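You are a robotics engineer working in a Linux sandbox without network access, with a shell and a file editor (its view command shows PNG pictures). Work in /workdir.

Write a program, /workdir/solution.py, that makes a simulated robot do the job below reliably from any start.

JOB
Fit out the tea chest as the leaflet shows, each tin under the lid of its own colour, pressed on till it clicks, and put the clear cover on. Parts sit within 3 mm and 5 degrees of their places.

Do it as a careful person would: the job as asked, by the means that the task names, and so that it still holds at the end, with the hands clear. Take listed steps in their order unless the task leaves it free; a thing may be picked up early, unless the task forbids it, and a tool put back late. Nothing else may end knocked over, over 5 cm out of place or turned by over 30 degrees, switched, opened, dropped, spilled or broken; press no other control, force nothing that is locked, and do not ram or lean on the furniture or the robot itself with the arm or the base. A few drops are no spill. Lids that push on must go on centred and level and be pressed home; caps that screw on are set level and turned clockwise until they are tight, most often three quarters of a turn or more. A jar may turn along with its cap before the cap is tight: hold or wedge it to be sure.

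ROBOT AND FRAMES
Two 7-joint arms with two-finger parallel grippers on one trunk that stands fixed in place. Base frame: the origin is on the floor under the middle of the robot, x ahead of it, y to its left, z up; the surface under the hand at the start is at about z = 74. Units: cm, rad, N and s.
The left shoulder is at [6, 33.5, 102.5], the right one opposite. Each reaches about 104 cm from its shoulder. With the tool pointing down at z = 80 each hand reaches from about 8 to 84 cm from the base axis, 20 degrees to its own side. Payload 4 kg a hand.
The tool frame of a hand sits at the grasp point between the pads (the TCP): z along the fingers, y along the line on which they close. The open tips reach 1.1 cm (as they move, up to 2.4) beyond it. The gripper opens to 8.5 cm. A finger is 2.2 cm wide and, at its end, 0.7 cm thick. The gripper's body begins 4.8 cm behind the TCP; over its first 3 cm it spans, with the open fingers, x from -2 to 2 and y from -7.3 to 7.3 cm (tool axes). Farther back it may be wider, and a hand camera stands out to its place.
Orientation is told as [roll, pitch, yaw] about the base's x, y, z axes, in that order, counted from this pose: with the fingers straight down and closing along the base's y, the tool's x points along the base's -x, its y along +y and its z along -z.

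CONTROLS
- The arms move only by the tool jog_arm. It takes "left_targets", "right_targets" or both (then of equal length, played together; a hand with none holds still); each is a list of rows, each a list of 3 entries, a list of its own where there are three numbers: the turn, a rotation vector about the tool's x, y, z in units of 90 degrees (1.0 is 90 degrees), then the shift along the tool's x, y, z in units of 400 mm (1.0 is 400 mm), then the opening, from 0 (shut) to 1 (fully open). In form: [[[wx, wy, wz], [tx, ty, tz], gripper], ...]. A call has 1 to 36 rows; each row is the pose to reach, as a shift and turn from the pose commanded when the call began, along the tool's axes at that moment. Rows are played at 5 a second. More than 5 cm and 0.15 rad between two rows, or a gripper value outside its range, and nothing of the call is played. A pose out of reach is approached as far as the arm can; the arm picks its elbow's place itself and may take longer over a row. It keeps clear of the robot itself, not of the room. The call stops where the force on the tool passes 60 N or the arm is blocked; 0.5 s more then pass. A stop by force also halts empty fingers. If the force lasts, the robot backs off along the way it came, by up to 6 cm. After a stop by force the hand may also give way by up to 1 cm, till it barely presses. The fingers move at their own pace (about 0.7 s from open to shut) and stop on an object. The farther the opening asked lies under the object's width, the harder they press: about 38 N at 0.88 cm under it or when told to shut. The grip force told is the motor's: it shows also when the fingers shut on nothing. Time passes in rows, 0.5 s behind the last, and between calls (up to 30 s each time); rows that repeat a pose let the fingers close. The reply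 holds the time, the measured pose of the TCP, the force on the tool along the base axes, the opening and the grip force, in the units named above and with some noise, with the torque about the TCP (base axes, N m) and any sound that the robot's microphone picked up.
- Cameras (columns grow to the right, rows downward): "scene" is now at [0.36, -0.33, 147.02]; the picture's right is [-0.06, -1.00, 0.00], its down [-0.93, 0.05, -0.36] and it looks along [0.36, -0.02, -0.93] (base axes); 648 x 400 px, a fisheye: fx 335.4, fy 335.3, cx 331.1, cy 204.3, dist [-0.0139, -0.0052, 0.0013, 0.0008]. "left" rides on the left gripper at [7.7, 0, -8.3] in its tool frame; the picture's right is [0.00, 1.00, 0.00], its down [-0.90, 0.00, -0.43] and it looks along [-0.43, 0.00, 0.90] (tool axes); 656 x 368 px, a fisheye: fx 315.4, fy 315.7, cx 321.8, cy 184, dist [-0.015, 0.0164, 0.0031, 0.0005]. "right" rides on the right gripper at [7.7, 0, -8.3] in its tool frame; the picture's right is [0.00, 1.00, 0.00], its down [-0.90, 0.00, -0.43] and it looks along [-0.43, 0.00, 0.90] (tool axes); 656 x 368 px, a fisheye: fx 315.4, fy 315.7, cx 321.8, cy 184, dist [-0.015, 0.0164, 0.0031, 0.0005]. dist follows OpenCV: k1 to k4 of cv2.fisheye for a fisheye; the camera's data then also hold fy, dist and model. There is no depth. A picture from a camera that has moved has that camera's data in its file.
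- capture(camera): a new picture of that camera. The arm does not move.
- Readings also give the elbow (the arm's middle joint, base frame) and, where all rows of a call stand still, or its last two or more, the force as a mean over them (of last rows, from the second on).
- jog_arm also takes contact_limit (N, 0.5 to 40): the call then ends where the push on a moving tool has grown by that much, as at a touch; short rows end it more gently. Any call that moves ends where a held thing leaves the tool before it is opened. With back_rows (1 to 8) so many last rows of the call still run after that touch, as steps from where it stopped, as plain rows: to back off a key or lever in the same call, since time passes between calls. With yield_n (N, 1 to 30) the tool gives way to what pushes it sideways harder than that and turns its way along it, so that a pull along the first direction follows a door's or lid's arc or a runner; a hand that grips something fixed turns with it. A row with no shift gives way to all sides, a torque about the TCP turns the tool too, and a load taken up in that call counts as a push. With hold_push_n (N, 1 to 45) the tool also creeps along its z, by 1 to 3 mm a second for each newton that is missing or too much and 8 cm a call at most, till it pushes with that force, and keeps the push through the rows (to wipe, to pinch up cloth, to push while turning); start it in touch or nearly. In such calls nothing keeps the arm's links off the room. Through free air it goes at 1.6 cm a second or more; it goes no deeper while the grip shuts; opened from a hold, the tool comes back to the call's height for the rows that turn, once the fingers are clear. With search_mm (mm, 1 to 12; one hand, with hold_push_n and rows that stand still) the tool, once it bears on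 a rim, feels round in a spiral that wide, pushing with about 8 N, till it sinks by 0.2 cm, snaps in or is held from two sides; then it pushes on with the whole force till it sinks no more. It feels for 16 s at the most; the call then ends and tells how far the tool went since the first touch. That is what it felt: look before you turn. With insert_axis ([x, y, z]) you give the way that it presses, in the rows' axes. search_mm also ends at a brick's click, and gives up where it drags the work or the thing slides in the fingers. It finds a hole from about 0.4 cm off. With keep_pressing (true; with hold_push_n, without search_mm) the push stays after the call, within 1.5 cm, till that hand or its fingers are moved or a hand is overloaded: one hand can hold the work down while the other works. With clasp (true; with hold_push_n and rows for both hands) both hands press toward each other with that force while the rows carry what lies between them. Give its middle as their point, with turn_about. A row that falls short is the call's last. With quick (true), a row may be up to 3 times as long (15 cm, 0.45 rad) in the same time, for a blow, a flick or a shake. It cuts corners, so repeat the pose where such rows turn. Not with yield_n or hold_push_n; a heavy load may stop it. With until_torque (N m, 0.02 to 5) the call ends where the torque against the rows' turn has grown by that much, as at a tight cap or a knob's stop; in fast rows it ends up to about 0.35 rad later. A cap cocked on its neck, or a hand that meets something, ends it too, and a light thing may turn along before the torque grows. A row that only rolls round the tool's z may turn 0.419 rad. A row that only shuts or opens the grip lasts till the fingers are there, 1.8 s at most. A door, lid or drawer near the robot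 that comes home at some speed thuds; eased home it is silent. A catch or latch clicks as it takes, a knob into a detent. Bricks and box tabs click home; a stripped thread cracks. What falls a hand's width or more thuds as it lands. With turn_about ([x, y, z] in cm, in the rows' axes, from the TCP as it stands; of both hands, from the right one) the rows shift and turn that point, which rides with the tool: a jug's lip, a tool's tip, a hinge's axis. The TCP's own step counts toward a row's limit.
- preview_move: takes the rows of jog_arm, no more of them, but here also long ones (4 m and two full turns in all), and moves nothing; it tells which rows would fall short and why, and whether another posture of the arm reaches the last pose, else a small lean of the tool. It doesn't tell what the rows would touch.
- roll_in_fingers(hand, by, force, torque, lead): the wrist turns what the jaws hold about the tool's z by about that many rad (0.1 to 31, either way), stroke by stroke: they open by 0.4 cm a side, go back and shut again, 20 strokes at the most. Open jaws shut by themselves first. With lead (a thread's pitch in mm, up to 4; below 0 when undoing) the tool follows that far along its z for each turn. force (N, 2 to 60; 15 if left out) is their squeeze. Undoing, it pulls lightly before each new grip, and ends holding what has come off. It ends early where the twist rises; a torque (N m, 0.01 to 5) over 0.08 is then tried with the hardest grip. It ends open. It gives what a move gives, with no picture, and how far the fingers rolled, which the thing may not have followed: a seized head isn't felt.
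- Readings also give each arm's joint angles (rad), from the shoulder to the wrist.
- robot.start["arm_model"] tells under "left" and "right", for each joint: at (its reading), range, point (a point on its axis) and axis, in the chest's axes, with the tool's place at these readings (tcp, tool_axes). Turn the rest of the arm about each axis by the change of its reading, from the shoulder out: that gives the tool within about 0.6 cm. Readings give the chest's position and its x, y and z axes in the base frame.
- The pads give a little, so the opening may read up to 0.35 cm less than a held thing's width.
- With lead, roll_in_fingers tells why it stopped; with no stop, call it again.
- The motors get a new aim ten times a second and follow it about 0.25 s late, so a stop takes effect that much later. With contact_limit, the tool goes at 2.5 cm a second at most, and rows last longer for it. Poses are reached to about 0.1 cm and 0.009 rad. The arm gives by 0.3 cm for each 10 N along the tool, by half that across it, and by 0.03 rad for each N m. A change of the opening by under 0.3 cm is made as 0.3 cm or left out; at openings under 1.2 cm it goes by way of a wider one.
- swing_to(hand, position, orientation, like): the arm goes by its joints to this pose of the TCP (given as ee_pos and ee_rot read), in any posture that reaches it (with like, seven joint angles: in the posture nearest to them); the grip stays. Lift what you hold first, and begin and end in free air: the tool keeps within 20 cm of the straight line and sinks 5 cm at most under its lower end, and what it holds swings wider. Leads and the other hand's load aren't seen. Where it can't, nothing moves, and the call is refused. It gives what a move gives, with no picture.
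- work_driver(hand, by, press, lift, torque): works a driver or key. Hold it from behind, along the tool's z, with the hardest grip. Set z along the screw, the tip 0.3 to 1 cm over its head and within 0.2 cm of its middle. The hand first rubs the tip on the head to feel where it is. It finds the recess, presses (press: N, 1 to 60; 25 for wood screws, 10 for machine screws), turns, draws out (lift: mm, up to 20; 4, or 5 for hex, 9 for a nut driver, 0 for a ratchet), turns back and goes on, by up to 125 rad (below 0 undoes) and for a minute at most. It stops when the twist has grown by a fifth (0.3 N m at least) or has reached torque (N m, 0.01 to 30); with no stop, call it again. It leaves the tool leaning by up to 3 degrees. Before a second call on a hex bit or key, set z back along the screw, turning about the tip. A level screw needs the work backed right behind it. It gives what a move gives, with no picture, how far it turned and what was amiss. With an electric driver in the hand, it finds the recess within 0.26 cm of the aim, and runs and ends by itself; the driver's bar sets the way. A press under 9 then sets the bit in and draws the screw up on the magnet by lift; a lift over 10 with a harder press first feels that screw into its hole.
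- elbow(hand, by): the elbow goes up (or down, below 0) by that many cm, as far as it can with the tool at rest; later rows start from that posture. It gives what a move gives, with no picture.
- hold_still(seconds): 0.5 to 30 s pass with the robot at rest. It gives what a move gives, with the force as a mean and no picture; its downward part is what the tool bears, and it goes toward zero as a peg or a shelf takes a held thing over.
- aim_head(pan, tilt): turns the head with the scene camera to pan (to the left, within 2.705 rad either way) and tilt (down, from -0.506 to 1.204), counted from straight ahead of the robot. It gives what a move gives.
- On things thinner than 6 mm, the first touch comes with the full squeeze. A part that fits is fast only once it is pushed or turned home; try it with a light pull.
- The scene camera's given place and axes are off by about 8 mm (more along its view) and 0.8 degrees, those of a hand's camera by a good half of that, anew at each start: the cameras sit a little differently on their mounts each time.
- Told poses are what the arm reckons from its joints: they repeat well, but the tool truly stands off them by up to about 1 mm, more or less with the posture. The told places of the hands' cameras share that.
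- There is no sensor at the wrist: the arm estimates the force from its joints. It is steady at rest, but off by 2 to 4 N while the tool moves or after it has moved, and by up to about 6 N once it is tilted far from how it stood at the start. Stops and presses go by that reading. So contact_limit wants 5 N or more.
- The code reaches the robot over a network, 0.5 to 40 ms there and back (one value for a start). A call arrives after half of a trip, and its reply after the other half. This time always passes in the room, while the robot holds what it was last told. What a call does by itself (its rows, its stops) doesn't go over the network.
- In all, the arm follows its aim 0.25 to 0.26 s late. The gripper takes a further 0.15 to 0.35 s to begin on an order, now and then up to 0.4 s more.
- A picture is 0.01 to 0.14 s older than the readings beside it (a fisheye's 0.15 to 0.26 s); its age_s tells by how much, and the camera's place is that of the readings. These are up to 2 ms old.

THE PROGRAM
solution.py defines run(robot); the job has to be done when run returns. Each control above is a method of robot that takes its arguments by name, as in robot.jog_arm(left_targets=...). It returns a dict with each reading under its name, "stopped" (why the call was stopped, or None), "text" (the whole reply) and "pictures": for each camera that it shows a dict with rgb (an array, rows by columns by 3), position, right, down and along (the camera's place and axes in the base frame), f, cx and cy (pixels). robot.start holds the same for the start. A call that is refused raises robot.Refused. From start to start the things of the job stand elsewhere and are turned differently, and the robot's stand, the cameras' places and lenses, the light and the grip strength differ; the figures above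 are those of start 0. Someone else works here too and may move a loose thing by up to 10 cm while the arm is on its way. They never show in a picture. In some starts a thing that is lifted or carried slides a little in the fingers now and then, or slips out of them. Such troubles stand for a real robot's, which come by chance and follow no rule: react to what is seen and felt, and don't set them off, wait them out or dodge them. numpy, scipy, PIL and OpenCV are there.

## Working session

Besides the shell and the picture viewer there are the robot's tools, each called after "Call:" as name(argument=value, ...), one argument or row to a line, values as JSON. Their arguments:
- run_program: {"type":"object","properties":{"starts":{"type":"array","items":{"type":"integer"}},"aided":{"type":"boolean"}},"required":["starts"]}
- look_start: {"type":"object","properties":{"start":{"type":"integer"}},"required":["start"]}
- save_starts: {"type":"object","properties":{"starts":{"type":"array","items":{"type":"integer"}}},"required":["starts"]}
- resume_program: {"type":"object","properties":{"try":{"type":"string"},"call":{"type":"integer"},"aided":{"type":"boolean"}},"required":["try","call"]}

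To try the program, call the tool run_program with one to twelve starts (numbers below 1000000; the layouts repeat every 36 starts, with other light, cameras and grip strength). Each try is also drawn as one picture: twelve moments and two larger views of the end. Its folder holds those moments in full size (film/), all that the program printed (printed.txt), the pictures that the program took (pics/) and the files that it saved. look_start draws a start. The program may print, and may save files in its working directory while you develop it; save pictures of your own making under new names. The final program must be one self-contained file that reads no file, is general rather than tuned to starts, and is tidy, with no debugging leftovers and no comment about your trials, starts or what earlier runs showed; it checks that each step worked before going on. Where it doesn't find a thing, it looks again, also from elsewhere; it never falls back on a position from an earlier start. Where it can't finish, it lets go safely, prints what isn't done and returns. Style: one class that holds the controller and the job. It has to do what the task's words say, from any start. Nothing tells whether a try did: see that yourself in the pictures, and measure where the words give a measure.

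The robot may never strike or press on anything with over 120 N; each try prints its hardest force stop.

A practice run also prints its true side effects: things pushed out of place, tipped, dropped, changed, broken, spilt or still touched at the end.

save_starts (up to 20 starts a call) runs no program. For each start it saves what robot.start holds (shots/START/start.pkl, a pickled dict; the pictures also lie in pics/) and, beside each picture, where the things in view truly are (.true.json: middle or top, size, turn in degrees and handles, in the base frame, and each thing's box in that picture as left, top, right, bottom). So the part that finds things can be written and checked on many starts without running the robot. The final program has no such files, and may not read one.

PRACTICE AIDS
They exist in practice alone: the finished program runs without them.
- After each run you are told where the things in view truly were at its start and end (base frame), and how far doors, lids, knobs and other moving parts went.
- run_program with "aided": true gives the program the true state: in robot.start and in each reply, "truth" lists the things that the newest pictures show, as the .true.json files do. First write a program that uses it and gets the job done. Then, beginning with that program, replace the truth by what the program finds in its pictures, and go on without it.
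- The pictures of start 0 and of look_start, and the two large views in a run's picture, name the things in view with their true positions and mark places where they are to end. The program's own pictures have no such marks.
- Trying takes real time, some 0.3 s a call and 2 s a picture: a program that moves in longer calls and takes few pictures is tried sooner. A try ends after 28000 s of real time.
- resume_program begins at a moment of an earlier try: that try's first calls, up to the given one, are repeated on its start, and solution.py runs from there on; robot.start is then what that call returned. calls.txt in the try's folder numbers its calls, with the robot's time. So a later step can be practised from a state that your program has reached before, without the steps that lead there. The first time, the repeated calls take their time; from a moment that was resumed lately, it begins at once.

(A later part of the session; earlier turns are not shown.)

```bash
cd /workdir; ls; ls dev; wc -l dev/job.py; sed -n 1,450p dev/job.py
```

```text
dev
pics
runs
shots
solution.py
start0
a.png
b.png
ba.py
ba_x.pkl
base.py
ed.py
grid.py
hook.py
job.py
job_v1.py
job_v2.py
job_v3.py
job_v4.py
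job_v5.py
job_v6.py
mk.py
off.py
s.png
sheet.py
show.py
sum.sh
t1.py
t10.py
t11.py
t12.py
t13.py
t14.py
t15.py
t16.py
t17.py
t18.py
t19.py
t2.py
t20.py
t21.py
t22.py
t23.py
t24.py
t25.py
t26.py
t27.py
t28.py
t29.py
t3.py
t30.py
t31.py
t32.py
t33.py
t34.py
t4.py
t5.py
t6.py
t7.py
t8.py
t9.py
vis.py
x1.py
x2.py
x3.py
x4.py
x5.py
x6.py
1723 dev/job.py
"""Fit out the tea chest as its leaflet shows: dividers, tins, lids, scoop, cover.

Lengths are in cm, angles in rad. A pose is a 4x4 matrix. A part's frame has its origin in the
middle of its underside, z up. The chest's x points to the scoop's bay and its y to the back row.
"""
import itertools
import re
from types import SimpleNamespace

import cv2
import numpy as np
from scipy.ndimage import gaussian_filter1d
from scipy.spatial.transform import Rotation

PI = np.pi
UP = np.array([0.0, 0.0, 1.0])
CIRCLE = np.arange(24) * PI / 12
inv = np.linalg.inv
norm = np.linalg.norm

# The robot.
SIDE = {"left": 1, "right": -1}
TOOL_DOWN = np.diag([-1.0, 1.0, -1.0, 1.0])
SHOULDER = np.array([6.0, 33.3, 102.5])
UPPER_ARM, FOREARM, WRIST_LENGTH = 42.1, 31.4, 30.95
REACH_MIN, REACH_MAX, STEEPEST = 25.5, 72.3, 1.42
CAMERA_PLACE, CAMERA_TILT = (7.7, 0.0, -8.25), 0.445
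TABLE = 74.0
TABLE_MIDDLE, TABLE_HALF = np.array([57.5, 0, TABLE]), (42.5, 65)
CLEAR, FAR = TABLE + 8.0, 200.0
ELBOW_UP = [0.0, 0.3, 0.0, 1.5, 0.0, 1.4, 0.0]

# The kit, as the leaflet shows it.
FLOOR, LEDGE, RIM = 0.75, 2.72, 4.2
BASE_HALF, LIP_HALF, INSIDE_HALF = (13.65, 8.05), (12.75, 7.13), (11.84, 6.24)
SLOTS = (-5.6, 0.9, 7.4)
LONG_PLACE, SCOOP_PLACE = -1.85, 10.15
CELLS = {"red": (-8.85, 3.25), "green": (-2.35, 3.25), "yellow": (4.15, 3.25),
         "blue": (-8.85, -3.25), "white": (-2.35, -3.25), "purple": (4.15, -3.25)}
HALF_LENGTH = {"short": 6.55, "long": 10.3}
RACK_ROWS, RACK_FLOOR = (-4.5, -1.5, 1.5, 4.5), 1.8
LID_SEAT = 4.1
SCOOP_TILT, BOWL_PLAY = 0.29, 0.42

# Solids of a thing: middle x, y, half length, half width, corner radius, bottom, top.
SOLIDS = {
    "short": [(0, 0, 6.55, 0.25, 0, 0, 3.4)],
    "long": [(0, 0, 10.3, 0.25, 0, 0, 3.4)],
    "tin": [(0, 0, 0, 0, 2.6, 0, 4.1), (0, 0, 0, 0, 2.45, 4.1, 5.2)],
    "lid": [(0, 0, 0, 0, 2.75, 0, 1.3)],
    "scoop": [(-1.4, 0, 3.6, 0.6, 0, 0, 1.6), (3.55, 0, 0, 0, 1.35, 0, 2.2)],
    "cover": [(0, 0, 3.0, 0.7, 0, 4.5, 6.0), (0, 0, 13.45, 7.85, 0, 0, 4.5)],
    "rack": [(0, 0, 5.8, 6.2, 0, 0, 1.8), (-4.9, 0, 0.8, 5.7, 0, 1.8, 2.8),
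             (4.9, 0, 0.8, 5.7, 0, 1.8, 2.8)],
    "leaflet": [(0, 8.5 + d / 2, 21, 8.5 - d / 2, 0, 0, 1.75 * (d + 1)) for d in range(15)],
    "chest": [(0, 0, *BASE_HALF, 0, 0, FLOOR)] + [
        wall for (a, b), top in ((BASE_HALF, LEDGE), (LIP_HALF, RIM)) for s in (-1, 1) for wall in (
            (s * (a + INSIDE_HALF[0]) / 2, 0, (a - INSIDE_HALF[0]) / 2, b, 0, 0, top),
            (0, s * (b + INSIDE_HALF[1]) / 2, a, (b - INSIDE_HALF[1]) / 2, 0, 0, top))],
}
HAND_BODY = [(0, 0, 2, 7.3, 0, -7.8, -4.8), (0, 0, 0, 0, 4.5, -24, -7.8), (8.25, 0, 2.25, 5, 0, -12, -6)]
ROUND = ("tin", "lid")
# Narrow gaps that tell which way round a thing is: a point in each, and the direction across it.
GAPS = {
    "chest": [(x, y, RIM, 1, 0, 0) for x in SLOTS for y in (-6.4, 6.4)] + [(-12.0, 0, RIM, 0, 1, 0)],
    "short": [(0, 0, z, 1, 0, 0) for z in (2.3, 2.7, 3.1)],
    "long": [(x - LONG_PLACE, 0, z, 1, 0, 0) for x in SLOTS for z in (0.3, 0.7, 1.1)],
}
# Where the fingertips take a part: x, z, the tool's yaw, and how much that way is to be avoided.
GRASPS = {**{kind: [(0, 1.9, 0, 0), (0, 1.9, PI, 0)] for kind in HALF_LENGTH},
          "tin": [(0, 4.2, 0, 0)], "lid": [(0, 0.25, 0, 0)], "scoop": [(-3.8, 0.7, PI, 0), (-3.8, 0.7, 0, 3)],
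          "cover": [(0, 4.7, k * PI / 2, 1.5 * (k % 2)) for k in range(4)]}
# Width between the pads when held, the extra opening on the way in, and how deep a part goes in.
WIDTH = {"short": 0.5, "long": 0.5, "tin": 4.9, "lid": 5.5, "scoop": 1.2, "cover": 1.4}
GAP = {"short": 1.4, "long": 1.4, "tin": 2.0, "lid": 1.6, "scoop": 1.8, "cover": 2.0}
DEPTH = {"short": 3.45, "long": 3.45, "tin": 3.45, "lid": 1.1, "scoop": 3.45, "cover": 3.5}
# The heights above its place at which a divider enters slots, and above which a part counts as jammed.
ENTRIES = {"short": (3.45,), "long": (3.45, 1.7)}
JAMMED = {"short": 1.1, "long": 0.6, "tin": 0.7, "lid": 0.7, "scoop": 0.3, "cover": 1.0}
# Where to seek a part in the chest that is not at its place, and the share of edges that a thing must show.
STRAYS = {"scoop": [(x, y) for y in (0, 0.5, 1) for x in (0, -0.5, 0.5, -1, 1)],
          **{kind: [(0, 0), (0.3, 0), (-0.3, 0), (0, 0.3), (0, -0.3)] for kind in ROUND}}
SEEN = 0.42
# How high over its place a part may be measured and still count as seated.
SEATED = 0.4
# The cost above which a pinch is not worth trying.
HOPELESS = 16

# Colours in log units from the table's: red less green, blue less green, darkest, brightest.
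COLOURS = [
    ("table", 0, 0, -0.7, 0.3), ("table", 0.09, 0.05, -0.1, 0.3),
    ("red", 1.3, 0.05, -1.0, 0), ("green", -0.42, -0.42, -1.0, 0),
    ("yellow", 0.4, -1.05, -0.5, 0.45), ("blue", -0.35, 0.62, -0.9, 0),
    ("purple", 0.56, 0.75, -0.8, 0.1), ("white", 0.25, 0.06, 0, 0.9),
    ("wood", 0.62, -0.32, -1.2, 0.1), ("wood", 0.78, -0.6, -1.7, -0.6),
    ("pale", 0.4, -0.22, -0.15, 0.7), ("tea", 0.43, 0.01, -0.85, -0.5),
    ("tea", 0.13, -0.31, -0.55, -0.25), ("brass", 0.2, -0.75, -1.1, -0.5),
    ("brass", 0.7, -1.35, -1.4, -0.3), ("dark", 0.13, 0.09, -2.5, -0.9),
]
# Kinds of edge, told by what falls from its inner to its outer side.
REDNESS, BRIGHTNESS, DARKNESS, HUE, ANY = range(5)


class TeaChestJob:
    """Sees, plans and moves; holds all that is known of the things on the table."""

    def __init__(self, robot):
        self.robot = robot
        self.state = dict(robot.start)
        self.opening = {hand: 8.5 for hand in SIDE}
        self.held = {hand: None for hand in SIDE}
        self.searches = 0
        self.clicked = False
        mount = np.eye(4)
        mount[:3, :3] = Rotation.from_euler("zy", [PI / 2, -CAMERA_TILT]).as_matrix()
        mount[:3, 3] = CAMERA_PLACE
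        self.mount = {hand: mount for hand in SIDE}
        self.chest, self.rack, self.leaflet = (self.thing(k) for k in ("chest", "rack", "leaflet"))
        self.dividers = [self.thing("short", home=(x, 0, FLOOR, PI / 2)) for x in SLOTS]
        self.dividers.append(self.thing("long", home=(LONG_PLACE, 0, FLOOR)))
        self.tins = {c: self.thing("tin", c, (*at, FLOOR)) for c, at in CELLS.items()}
        self.lids = {c: self.thing("lid", c, (*at, FLOOR + LID_SEAT)) for c, at in CELLS.items()}
        self.scoop = self.thing("scoop", home=(SCOOP_PLACE, 0, FLOOR, PI / 2))
        self.cover = self.thing("cover", home=(0, 0, LEDGE))
        self.parts = [*self.dividers, *self.tins.values(), *self.lids.values(),
                      self.scoop, self.cover]

    def thing(self, kind, colour=None, home=()):
        """A part's stage is ready (it stands upright), astray (it may lie anyhow), placed or done."""
        name = f"{kind} divider" if kind in HALF_LENGTH else f"{colour} {kind}" if colour else kind
        return SimpleNamespace(kind=kind, colour=colour, name=name, home=self.frame(*home), pose=None,
                               stage="ready", racked=kind in HALF_LENGTH, hand=None, grasp=None,
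                               grip=None, fast=False, doubt=None, jams=0, missed=[])

    # ---------------------------------------------------------------- geometry

    @staticmethod
    def frame(x=0.0, y=0.0, z=0.0, yaw=0.0, pitch=0.0, roll=0.0):
        pose = np.eye(4)
        pose[:3, :3] = Rotation.from_euler("xyz", [roll, pitch, yaw]).as_matrix()
        pose[:3, 3] = x, y, z
        return pose

    @staticmethod
    def figures(pose):
        """The x, y, z, yaw, pitch and roll that frame() makes this pose of."""
        return np.r_[pose[:3, 3], np.arctan2(pose[1, 0], pose[0, 0]), -np.arcsin(np.clip(pose[2, 0], -1, 1)),
                     np.arctan2(pose[2, 1], pose[2, 2])]

    @staticmethod
    def apply(pose, points):
        return np.asarray(points, float) @ pose[:3, :3].T + pose[:3, 3]

    def turned(self, pose, point, *angles):
        """The pose, turned about a point of its own by this yaw, pitch and roll."""
        return pose @ self.frame(*point, *angles) @ self.frame(*-np.asarray(point, float))

    def raised(self, pose, by):
        return self.frame(z=by) @ pose

    @staticmethod
    def tip(width):
        """How far the fingertips reach beyond the TCP at this opening."""
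        return np.sqrt(5.71 ** 2 - (width / 2 - 0.55) ** 2) - 3.26

    def hand_solids(self, width):
        """The fingers and their links, in the tool's frame."""
        tip, half = self.tip(width), width / 2
        return [solid for s in (-1, 1) for solid in (
            (0, s * (half + 0.35), 1.25, 0.45, 0, tip - 4, tip + 0.1),
            (0, s * (half + 1.0), 0.9, 0.45, 0, tip - 4, tip - 0.9),
            (0, s * (half + 2.2), 2.1, 2.3, 0, -8, tip - 3.3))]

    def hand_points(self, width):
        """Outer points of the hand and its camera, in the tool's frame."""
        tip, half = self.tip(width), width / 2
        fingers = [(x, s * (half + y), tip - back) for x in np.linspace(-1.1, 1.1, 5) for s in (-1, 1)
                   for back, thick in ((0, 0.7), (0.6, 0.9), (1.2, 1.3), (2.1, 1.7), (3, 2.2))
                   for y in (0, thick)]
        rows = [(0, 2, half + 3.3, tip - 4.2), (0, 2, 7.3, -4.8), (0, 2, 7.3, -7.8),
                *((0, 4.5, 4.5, z) for z in (-9, -12.5, -16, -20)),
                *((8.25, 2.25, 5, z) for z in (-6, -9, -12))]
        body = [(x + i * a, j * b, z) for x, a, b, z in rows for i in (-1, 0, 1) for j in (-1, 0, 1)
                if j or z < -4.5]
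        return np.array(fingers + body)

    @staticmethod
    def skin(solids, spacing):
        """Points spread over the faces of solids: place, outward normal, area, number of the solid."""
        def steps(half):
            count = int(np.ceil(2 * half / spacing))
            return ((np.arange(count) + 0.5) * 2 / count - 1) * half, 2 * half / count

        rows = []
        for number, (x, y, a, b, radius, low, high) in enumerate(solids):
            middle, size = np.array([x, y, (low + high) / 2]), (a + radius, b + radius, (high - low) / 2)
            for axis in (2,) if radius else (0, 1, 2):
                (us, du), (vs, dv) = steps(size[axis - 2]), steps(size[axis - 1])
                normal, first, second = np.roll(np.eye(3), -axis, 0)
                rows += [(*(middle + s * size[axis] * normal + u * first + v * second), *(s * normal),
                          du * dv, number) for s in (-1, 1) for u in us for v in vs
                         if not radius or np.hypot(u, v) < radius]
            if radius:
                (arcs, du), (zs, dv) = steps(PI * radius), steps(size[2])
                normals = [np.array([np.cos(t), np.sin(t), 0]) for t in arcs / radius]
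                rows += [(*(middle + radius * n + z * UP), *n, du * dv, number) for n in normals for z in zs]
        return np.array(rows)

    @staticmethod
    def opaque(thing):
        """The solids of a thing that show in a picture; of the cover that is only the handle."""
        return SOLIDS[thing.kind][:1] if thing.kind == "cover" else SOLIDS[thing.kind]

    def middle(self, thing):
        """The middle of what shows of a thing, in its own frame."""
        return np.array([0, 0, (self.opaque(thing)[0][5] + self.opaque(thing)[-1][6]) / 2])

    def known(self, but):
        """All other things whose place is known."""
        things = self.chest, self.rack, self.leaflet, *self.parts
        return [thing for thing in things if thing.pose is not None and thing is not but]

    def scenery(self, but):
        return [(thing.pose, SOLIDS[thing.kind]) for thing in self.known(but)]

    def clearance(self, points, scenery):
        """Each point's distance from the nearest solid."""
        least = np.full(points.shape[:-1], 99.0)
        for pose, solids in scenery:
            p = self.apply(inv(pose), points)
            for x, y, a, b, radius, low, high in solids:
                d = np.abs(p[..., :2] - (x, y)) - (a, b)
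                side = norm(np.maximum(d, 0), axis=-1) + np.minimum(d.max(-1), 0) - radius
                over = np.maximum(p[..., 2] - high, low - p[..., 2])
                outside = np.hypot(np.maximum(side, 0), np.maximum(over, 0))
                least = np.minimum(least, outside + np.minimum(np.maximum(side, over), 0))
        return least

    def sight(self, eye, points, scenery):
        """What share of the way from the eye to each point is free of solids."""
        free = np.ones(len(points))
        for pose, solids in scenery:
            back = inv(pose)
            origin = self.apply(back, eye)
            ray = self.apply(back, points) - origin
            ray[np.abs(ray) < 1e-9] = 1e-9
            for x, y, a, b, radius, low, high in solids:
                near = (np.array([x - a - radius, y - b - radius, low]) - origin) / ray
                far = (np.array([x + a + radius, y + b + radius, high]) - origin) / ray
                enter = np.maximum(np.minimum(near, far).max(1), 0)
                leave = np.minimum(np.maximum(near, far).min(1), 1)
                if radius:
                    offset, flat = origin[:2] - (x, y), (ray[:, :2] ** 2).sum(1)
                    middle = -(ray[:, :2] @ offset) / flat
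                    half = np.sqrt(np.maximum(middle ** 2 - (offset @ offset - radius ** 2) / flat, 0))
                    enter, leave = np.maximum(enter, middle - half), np.minimum(leave, middle + half)
                free = np.minimum(free, np.where((leave - enter) * norm(ray, axis=1) > 0.03, enter, 1))
        return free

    def hidden(self, eye, points, scenery):
        return self.sight(eye, points, scenery) < 1

    # ---------------------------------------------------------------- pictures

    def look(self, camera):
        """A new picture with what is needed to measure in it."""
        return self.view_of(camera, self.robot.capture(camera=camera)["pictures"][camera])

    def view_of(self, camera, picture):
        view = SimpleNamespace(camera=camera, lens=picture, rgb=picture["rgb"].astype(np.float32),
                               shares=None, fingers=[])
        if camera == "scene":
            view.pose = np.eye(4)
            view.pose[:3] = np.column_stack([picture[k] for k in ("right", "down", "along", "position")])
        else:
            view.tool = self.tool(camera)
            view.pose = view.tool @ self.mount[camera]
            view.fingers = [(view.tool, self.hand_solids(self.state[camera + "_width"]))]
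        return view

    def past_load(self, view):
        """The view, with what its hand holds counted among the things that hide others."""
        part = self.held[view.camera]
        view.fingers += [(view.tool @ part.grip, self.opaque(part))] if part else []
        return view

    @staticmethod
    def project(view, points, pose=None):
        pose = view.pose if pose is None else pose
        q = (points - pose[:3, 3]) @ pose[:3, :3]
        radius = np.hypot(q[..., 0], q[..., 1]) + 1e-9
        angle = np.arctan2(radius, q[..., 2])
        lens = view.lens
        scale = angle * np.polyval([*lens["dist"][::-1], 1], angle ** 2) / radius
        return np.stack([lens["cx"] + lens["f"] * scale * q[..., 0],
                         lens["cy"] + lens["fy"] * scale * q[..., 1]], -1)

    @staticmethod
    def inside(view, pixels, margin):
        height, width = view.rgb.shape[:2]
        offset = np.abs(pixels - (width / 2, height / 2))
        return ((offset < (width / 2 - margin, height / 2 - margin)).all(-1)
                & (norm(offset, axis=-1) < 0.5 * width))

    @staticmethod
    def sample(image, pixels):
        flat = pixels.reshape(len(pixels), -1, 2).astype(np.float32)
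        values = cv2.remap(image, flat[..., 0], flat[..., 1], cv2.INTER_CUBIC,
                           borderMode=cv2.BORDER_REPLICATE)
        return values.reshape(pixels.shape[:-1] + image.shape[2:])

    def colour_shares(self, view):
        """For each colour a picture of how well the pixels match it, balanced on the table."""
        if view.shares is None:
            log = np.log(cv2.GaussianBlur(view.rgb, (0, 0), 0.7) + 6)
            red, blue, light = log[..., 0] - log[..., 1], log[..., 2] - log[..., 1], log.mean(2)
            table = (-0.31, -0.04, np.log(95))
            for radius in (0.16, 0.1, 0.07):
                on = (np.hypot(red - table[0], 1.3 * (blue - table[1])) < radius) & (light > 3.8)
                if on.sum() > 1000:
                    table = [np.median(channel[on]) for channel in (red, blue, light)]
            red, blue, light = red - table[0], blue - table[1], light - table[2]
            likeness = {}
            for name, r, b, darkest, brightest in COLOURS:
                spread = 0.06 + 0.15 * np.hypot(r, b)
                miss = ((red - r) ** 2 + (blue - b) ** 2) / spread ** 2
                miss += ((light - np.clip(light, darkest, brightest)) / 0.15) ** 2
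                likeness[name] = np.maximum(likeness.get(name, 0), np.exp(-miss / 2))
            total = sum(likeness.values()) + 1e-3
            view.shares = {name: (v / total).astype(np.float32) for name, v in likeness.items()}
        return view.shares

    # ---------------------------------------------------------------- finding things by colour

    def marks(self, thing):
        """Groups of points on and round a thing, each with the colours to be seen there.

        The x axis of a round thing is taken to point at the camera.
        """
        def grid(xs, ys, zs):
            return np.array([(x, y, z) for x in xs for y in ys for z in zs], float)

        def ring(radius, z, span=PI, x=0.0, n=12):
            a = (np.arange(n) + 0.5) / n * 2 * span - span
            return np.column_stack([x + radius * np.cos(a), radius * np.sin(a), np.full(n, z)])

        def border(a, b, z, n=5):
            steps = np.linspace(-0.85, 0.85, n)
            return np.r_[grid(a * steps, (-b, b), [z]), grid((-a, a), b * steps, [z])]

        if thing.kind == "tin":
            return [(np.r_[ring(1.9, 5.1), ring(0.8, 5.1, n=3)], ["tea"]),
                    (np.vstack([ring(2.6, z, 1.0, n=5) for z in (0.6, 2.0, 3.4)]), [thing.colour]),
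                    (ring(3.5, 0, 1.6, n=8), ["table", "wood", "pale"])]
        if thing.kind == "lid":
            return [(np.r_[ring(2.3, 1.3), ring(1.0, 1.3, n=4)], [thing.colour]),
                    (ring(3.8, 0.6), ["table", "wood", "pale", "tea"])]
        if thing.kind == "scoop":
            return [(grid(np.linspace(-4.4, 1.2, 6), (-0.25, 0.25), [1.1]), ["wood"]),
                    (ring(0.8, 1.6, x=3.55, n=8), ["brass", "yellow"]),
                    (np.r_[grid((-4, -2, 0), (-1.9, 1.9), [0.8]), grid((-6.2, 6.4), [0], [0.9])],
                     ["table"])]
        if thing.kind == "cover":
            return [(grid(np.linspace(-2.5, 2.5, 6), (-0.3, 0.3), [5.4]), ["wood"]),
                    (border(4.3, 2.0, 5.2, 3), ["table", "white"]),
                    (grid((-4.3, 4.3), (-0.4, 0.4), [5.2]), ["table", "white"])]
        if thing.kind == "chest":
            return [(np.r_[border(12.3, 6.7, RIM, 7), border(13.0, 7.4, 1.0, 7)], ["wood"]),
                    (np.r_[border(15.2, 9.6, 0), border(14.4, 8.8, RIM)], ["table"])]
        if thing.kind == "leaflet":
            across, slope = np.linspace(-19, 19, 9), np.linspace(0.8, 3, 3)
            return [(grid(across, [0.3], [0.5]), ["white"]), (grid(across, [-0.7], [0]), ["table"]),
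                    (np.vstack([grid((-20.4, 20.4), [d], [1.73 * d]) for d in slope]), ["white"]),
                    (np.vstack([grid((-21.8, 21.8), [d], [1.73 * d]) for d in slope]), ["table"])]
        racked = [(HALF_LENGTH[d.kind], y) for d, y in zip(self.dividers, RACK_ROWS) if d.racked]
        return [(border(5.0, 5.4, 1.2, 5), ["wood", "pale"]),
                (np.vstack([grid(np.array([-0.93, -0.6, -0.25, 0.25, 0.6, 0.93]) * half, [y], [5.1])
                            for half, y in racked]), ["pale"]),
                (grid((-9.5, -8, 8, 9.5), [RACK_ROWS[-1]], (3.9, 4.9)), ["pale"]),
                (np.r_[grid((-8.2, 8.2), RACK_ROWS[:2], [3.5]), grid((-4, 0, 4), [-8.3], [1.5]),
                       grid((-11.6, 11.6), [RACK_ROWS[-1]], [4.2])], ["table"])]

    def match(self, view, marks, places, height):
        """How well the colours fit with the thing at each of these x, y and yaw: 0 to 1."""
        shares = self.colour_shares(view)
        turn = np.exp(1j * places[:, 2:])
        score = np.ones(len(places))
        for points, names in marks:
            flat = places[:, :1] + 1j * places[:, 1:2] + turn * (points[:, 0] + 1j * points[:, 1])
            world = np.stack([flat.real, flat.imag, np.broadcast_to(points[:, 2] + height, flat.shape)], -1)
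            pixels = self.project(view, world)
            seen = self.inside(view, pixels, 2)
            seen &= ~self.hidden(view.pose[:3, 3], world.reshape(-1, 3), view.fingers).reshape(seen.shape)
            values = np.clip(self.sample(sum(shares[n] for n in names), pixels), 0, 1)
            score *= (values * seen).sum(1) / np.maximum(seen.sum(1), 0.6 * len(points))
        return score ** (1 / len(marks))

    @staticmethod
    def spots(near, within, step):
        """A grid of x and y over the table; with `near`, over the part of it round that point."""
        axes = [np.arange(middle - half, middle + half, step) for middle, half in zip(TABLE_MIDDLE, TABLE_HALF)]
        spots = np.stack(np.meshgrid(*axes), -1).reshape(-1, 2)
        if near is None:
            return spots
        distance = np.abs(spots - near[:2]).max(1)
        return spots[distance < distance.min() + within]

    def search(self, view, thing, near=None, within=13.0, height=TABLE):
        """The pose at which the thing's colours fit the picture best, and how well."""
        marks, eye = self.marks(thing), view.pose[:3, 3]
        is_round = thing.kind in ROUND
        step = 1.5 if thing.kind in ("chest", "leaflet") else 0.8
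        yaws = np.arange(1 if is_round else 36) * PI / 18
        if thing.kind == "leaflet":
            yaws = np.linspace(-0.3, 0.3, 7) - PI / 2
        elif thing is self.rack and not self.dividers[0].racked:
            step, yaws = 0.4, np.linspace(-0.7, 0.7, 21) + self.figures(thing.pose)[3]
        spots = self.spots(near, within, step)

        def rate(places, groups):
            if is_round:
                places[:, 2] = np.arctan2(eye[1] - places[:, 1], eye[0] - places[:, 0])
            return np.concatenate([self.match(view, groups, places[i:i + 20000], height)
                                   for i in range(0, len(places), 20000)])

        if thing.kind in ("rack", "scoop", "cover"):
            wooden = [(t.pose, SOLIDS[t.kind]) for t in (self.chest, self.rack, self.scoop)
                      if t.pose is not None and t is not thing]
            room = self.clearance(np.insert(spots, 2, height + 0.3, axis=1), wooden)
            spots = spots[room > {"scoop": 0, "rack": 3, "cover": 5.5}[thing.kind]]
        if thing is not self.leaflet and self.leaflet.pose is not None:
            across, behind, _ = self.apply(inv(self.leaflet.pose), np.insert(spots, 2, height, axis=1)).T
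            spots = spots[(np.abs(across) > 21) | (behind < 0)]
        points, names = marks[0]
        seeds = np.column_stack([spots, np.zeros(len(spots))])
        if thing.kind not in ("chest", "leaflet"):
            middle = np.array([(x, y, points[0, 2]) for x in (-1, 0, 1) for y in (-1, 0, 1)])
            spots = spots[np.argsort(-rate(seeds, [(middle, names)]))[:2500]]
        places = np.array([(*spot, yaw) for spot in spots for yaw in yaws])
        places = places[np.argsort(-rate(places, [(points[::3], names)]))[:6000]]
        best = places[np.argsort(-rate(places, marks))[:6]]
        steps = np.array([(x, y, t) for x in (-1, 0, 1) for y in (-1, 0, 1) for t in (-1, 0, 1)])
        for size in (0.6, 0.4, 0.3, 0.15):
            places = (best[:, None] + steps * size * (step, step, 0.15)).reshape(-1, 3)
            scores = rate(places, marks).reshape(len(best), -1)
            best = places.reshape(len(best), -1, 3)[np.arange(len(best)), scores.argmax(1)]
        x, y, yaw = best[scores.max(1).argmax()]
        return self.frame(x, y, height, yaw), scores.max()

    # ---------------------------------------------------------------- finding a part that has fallen
```

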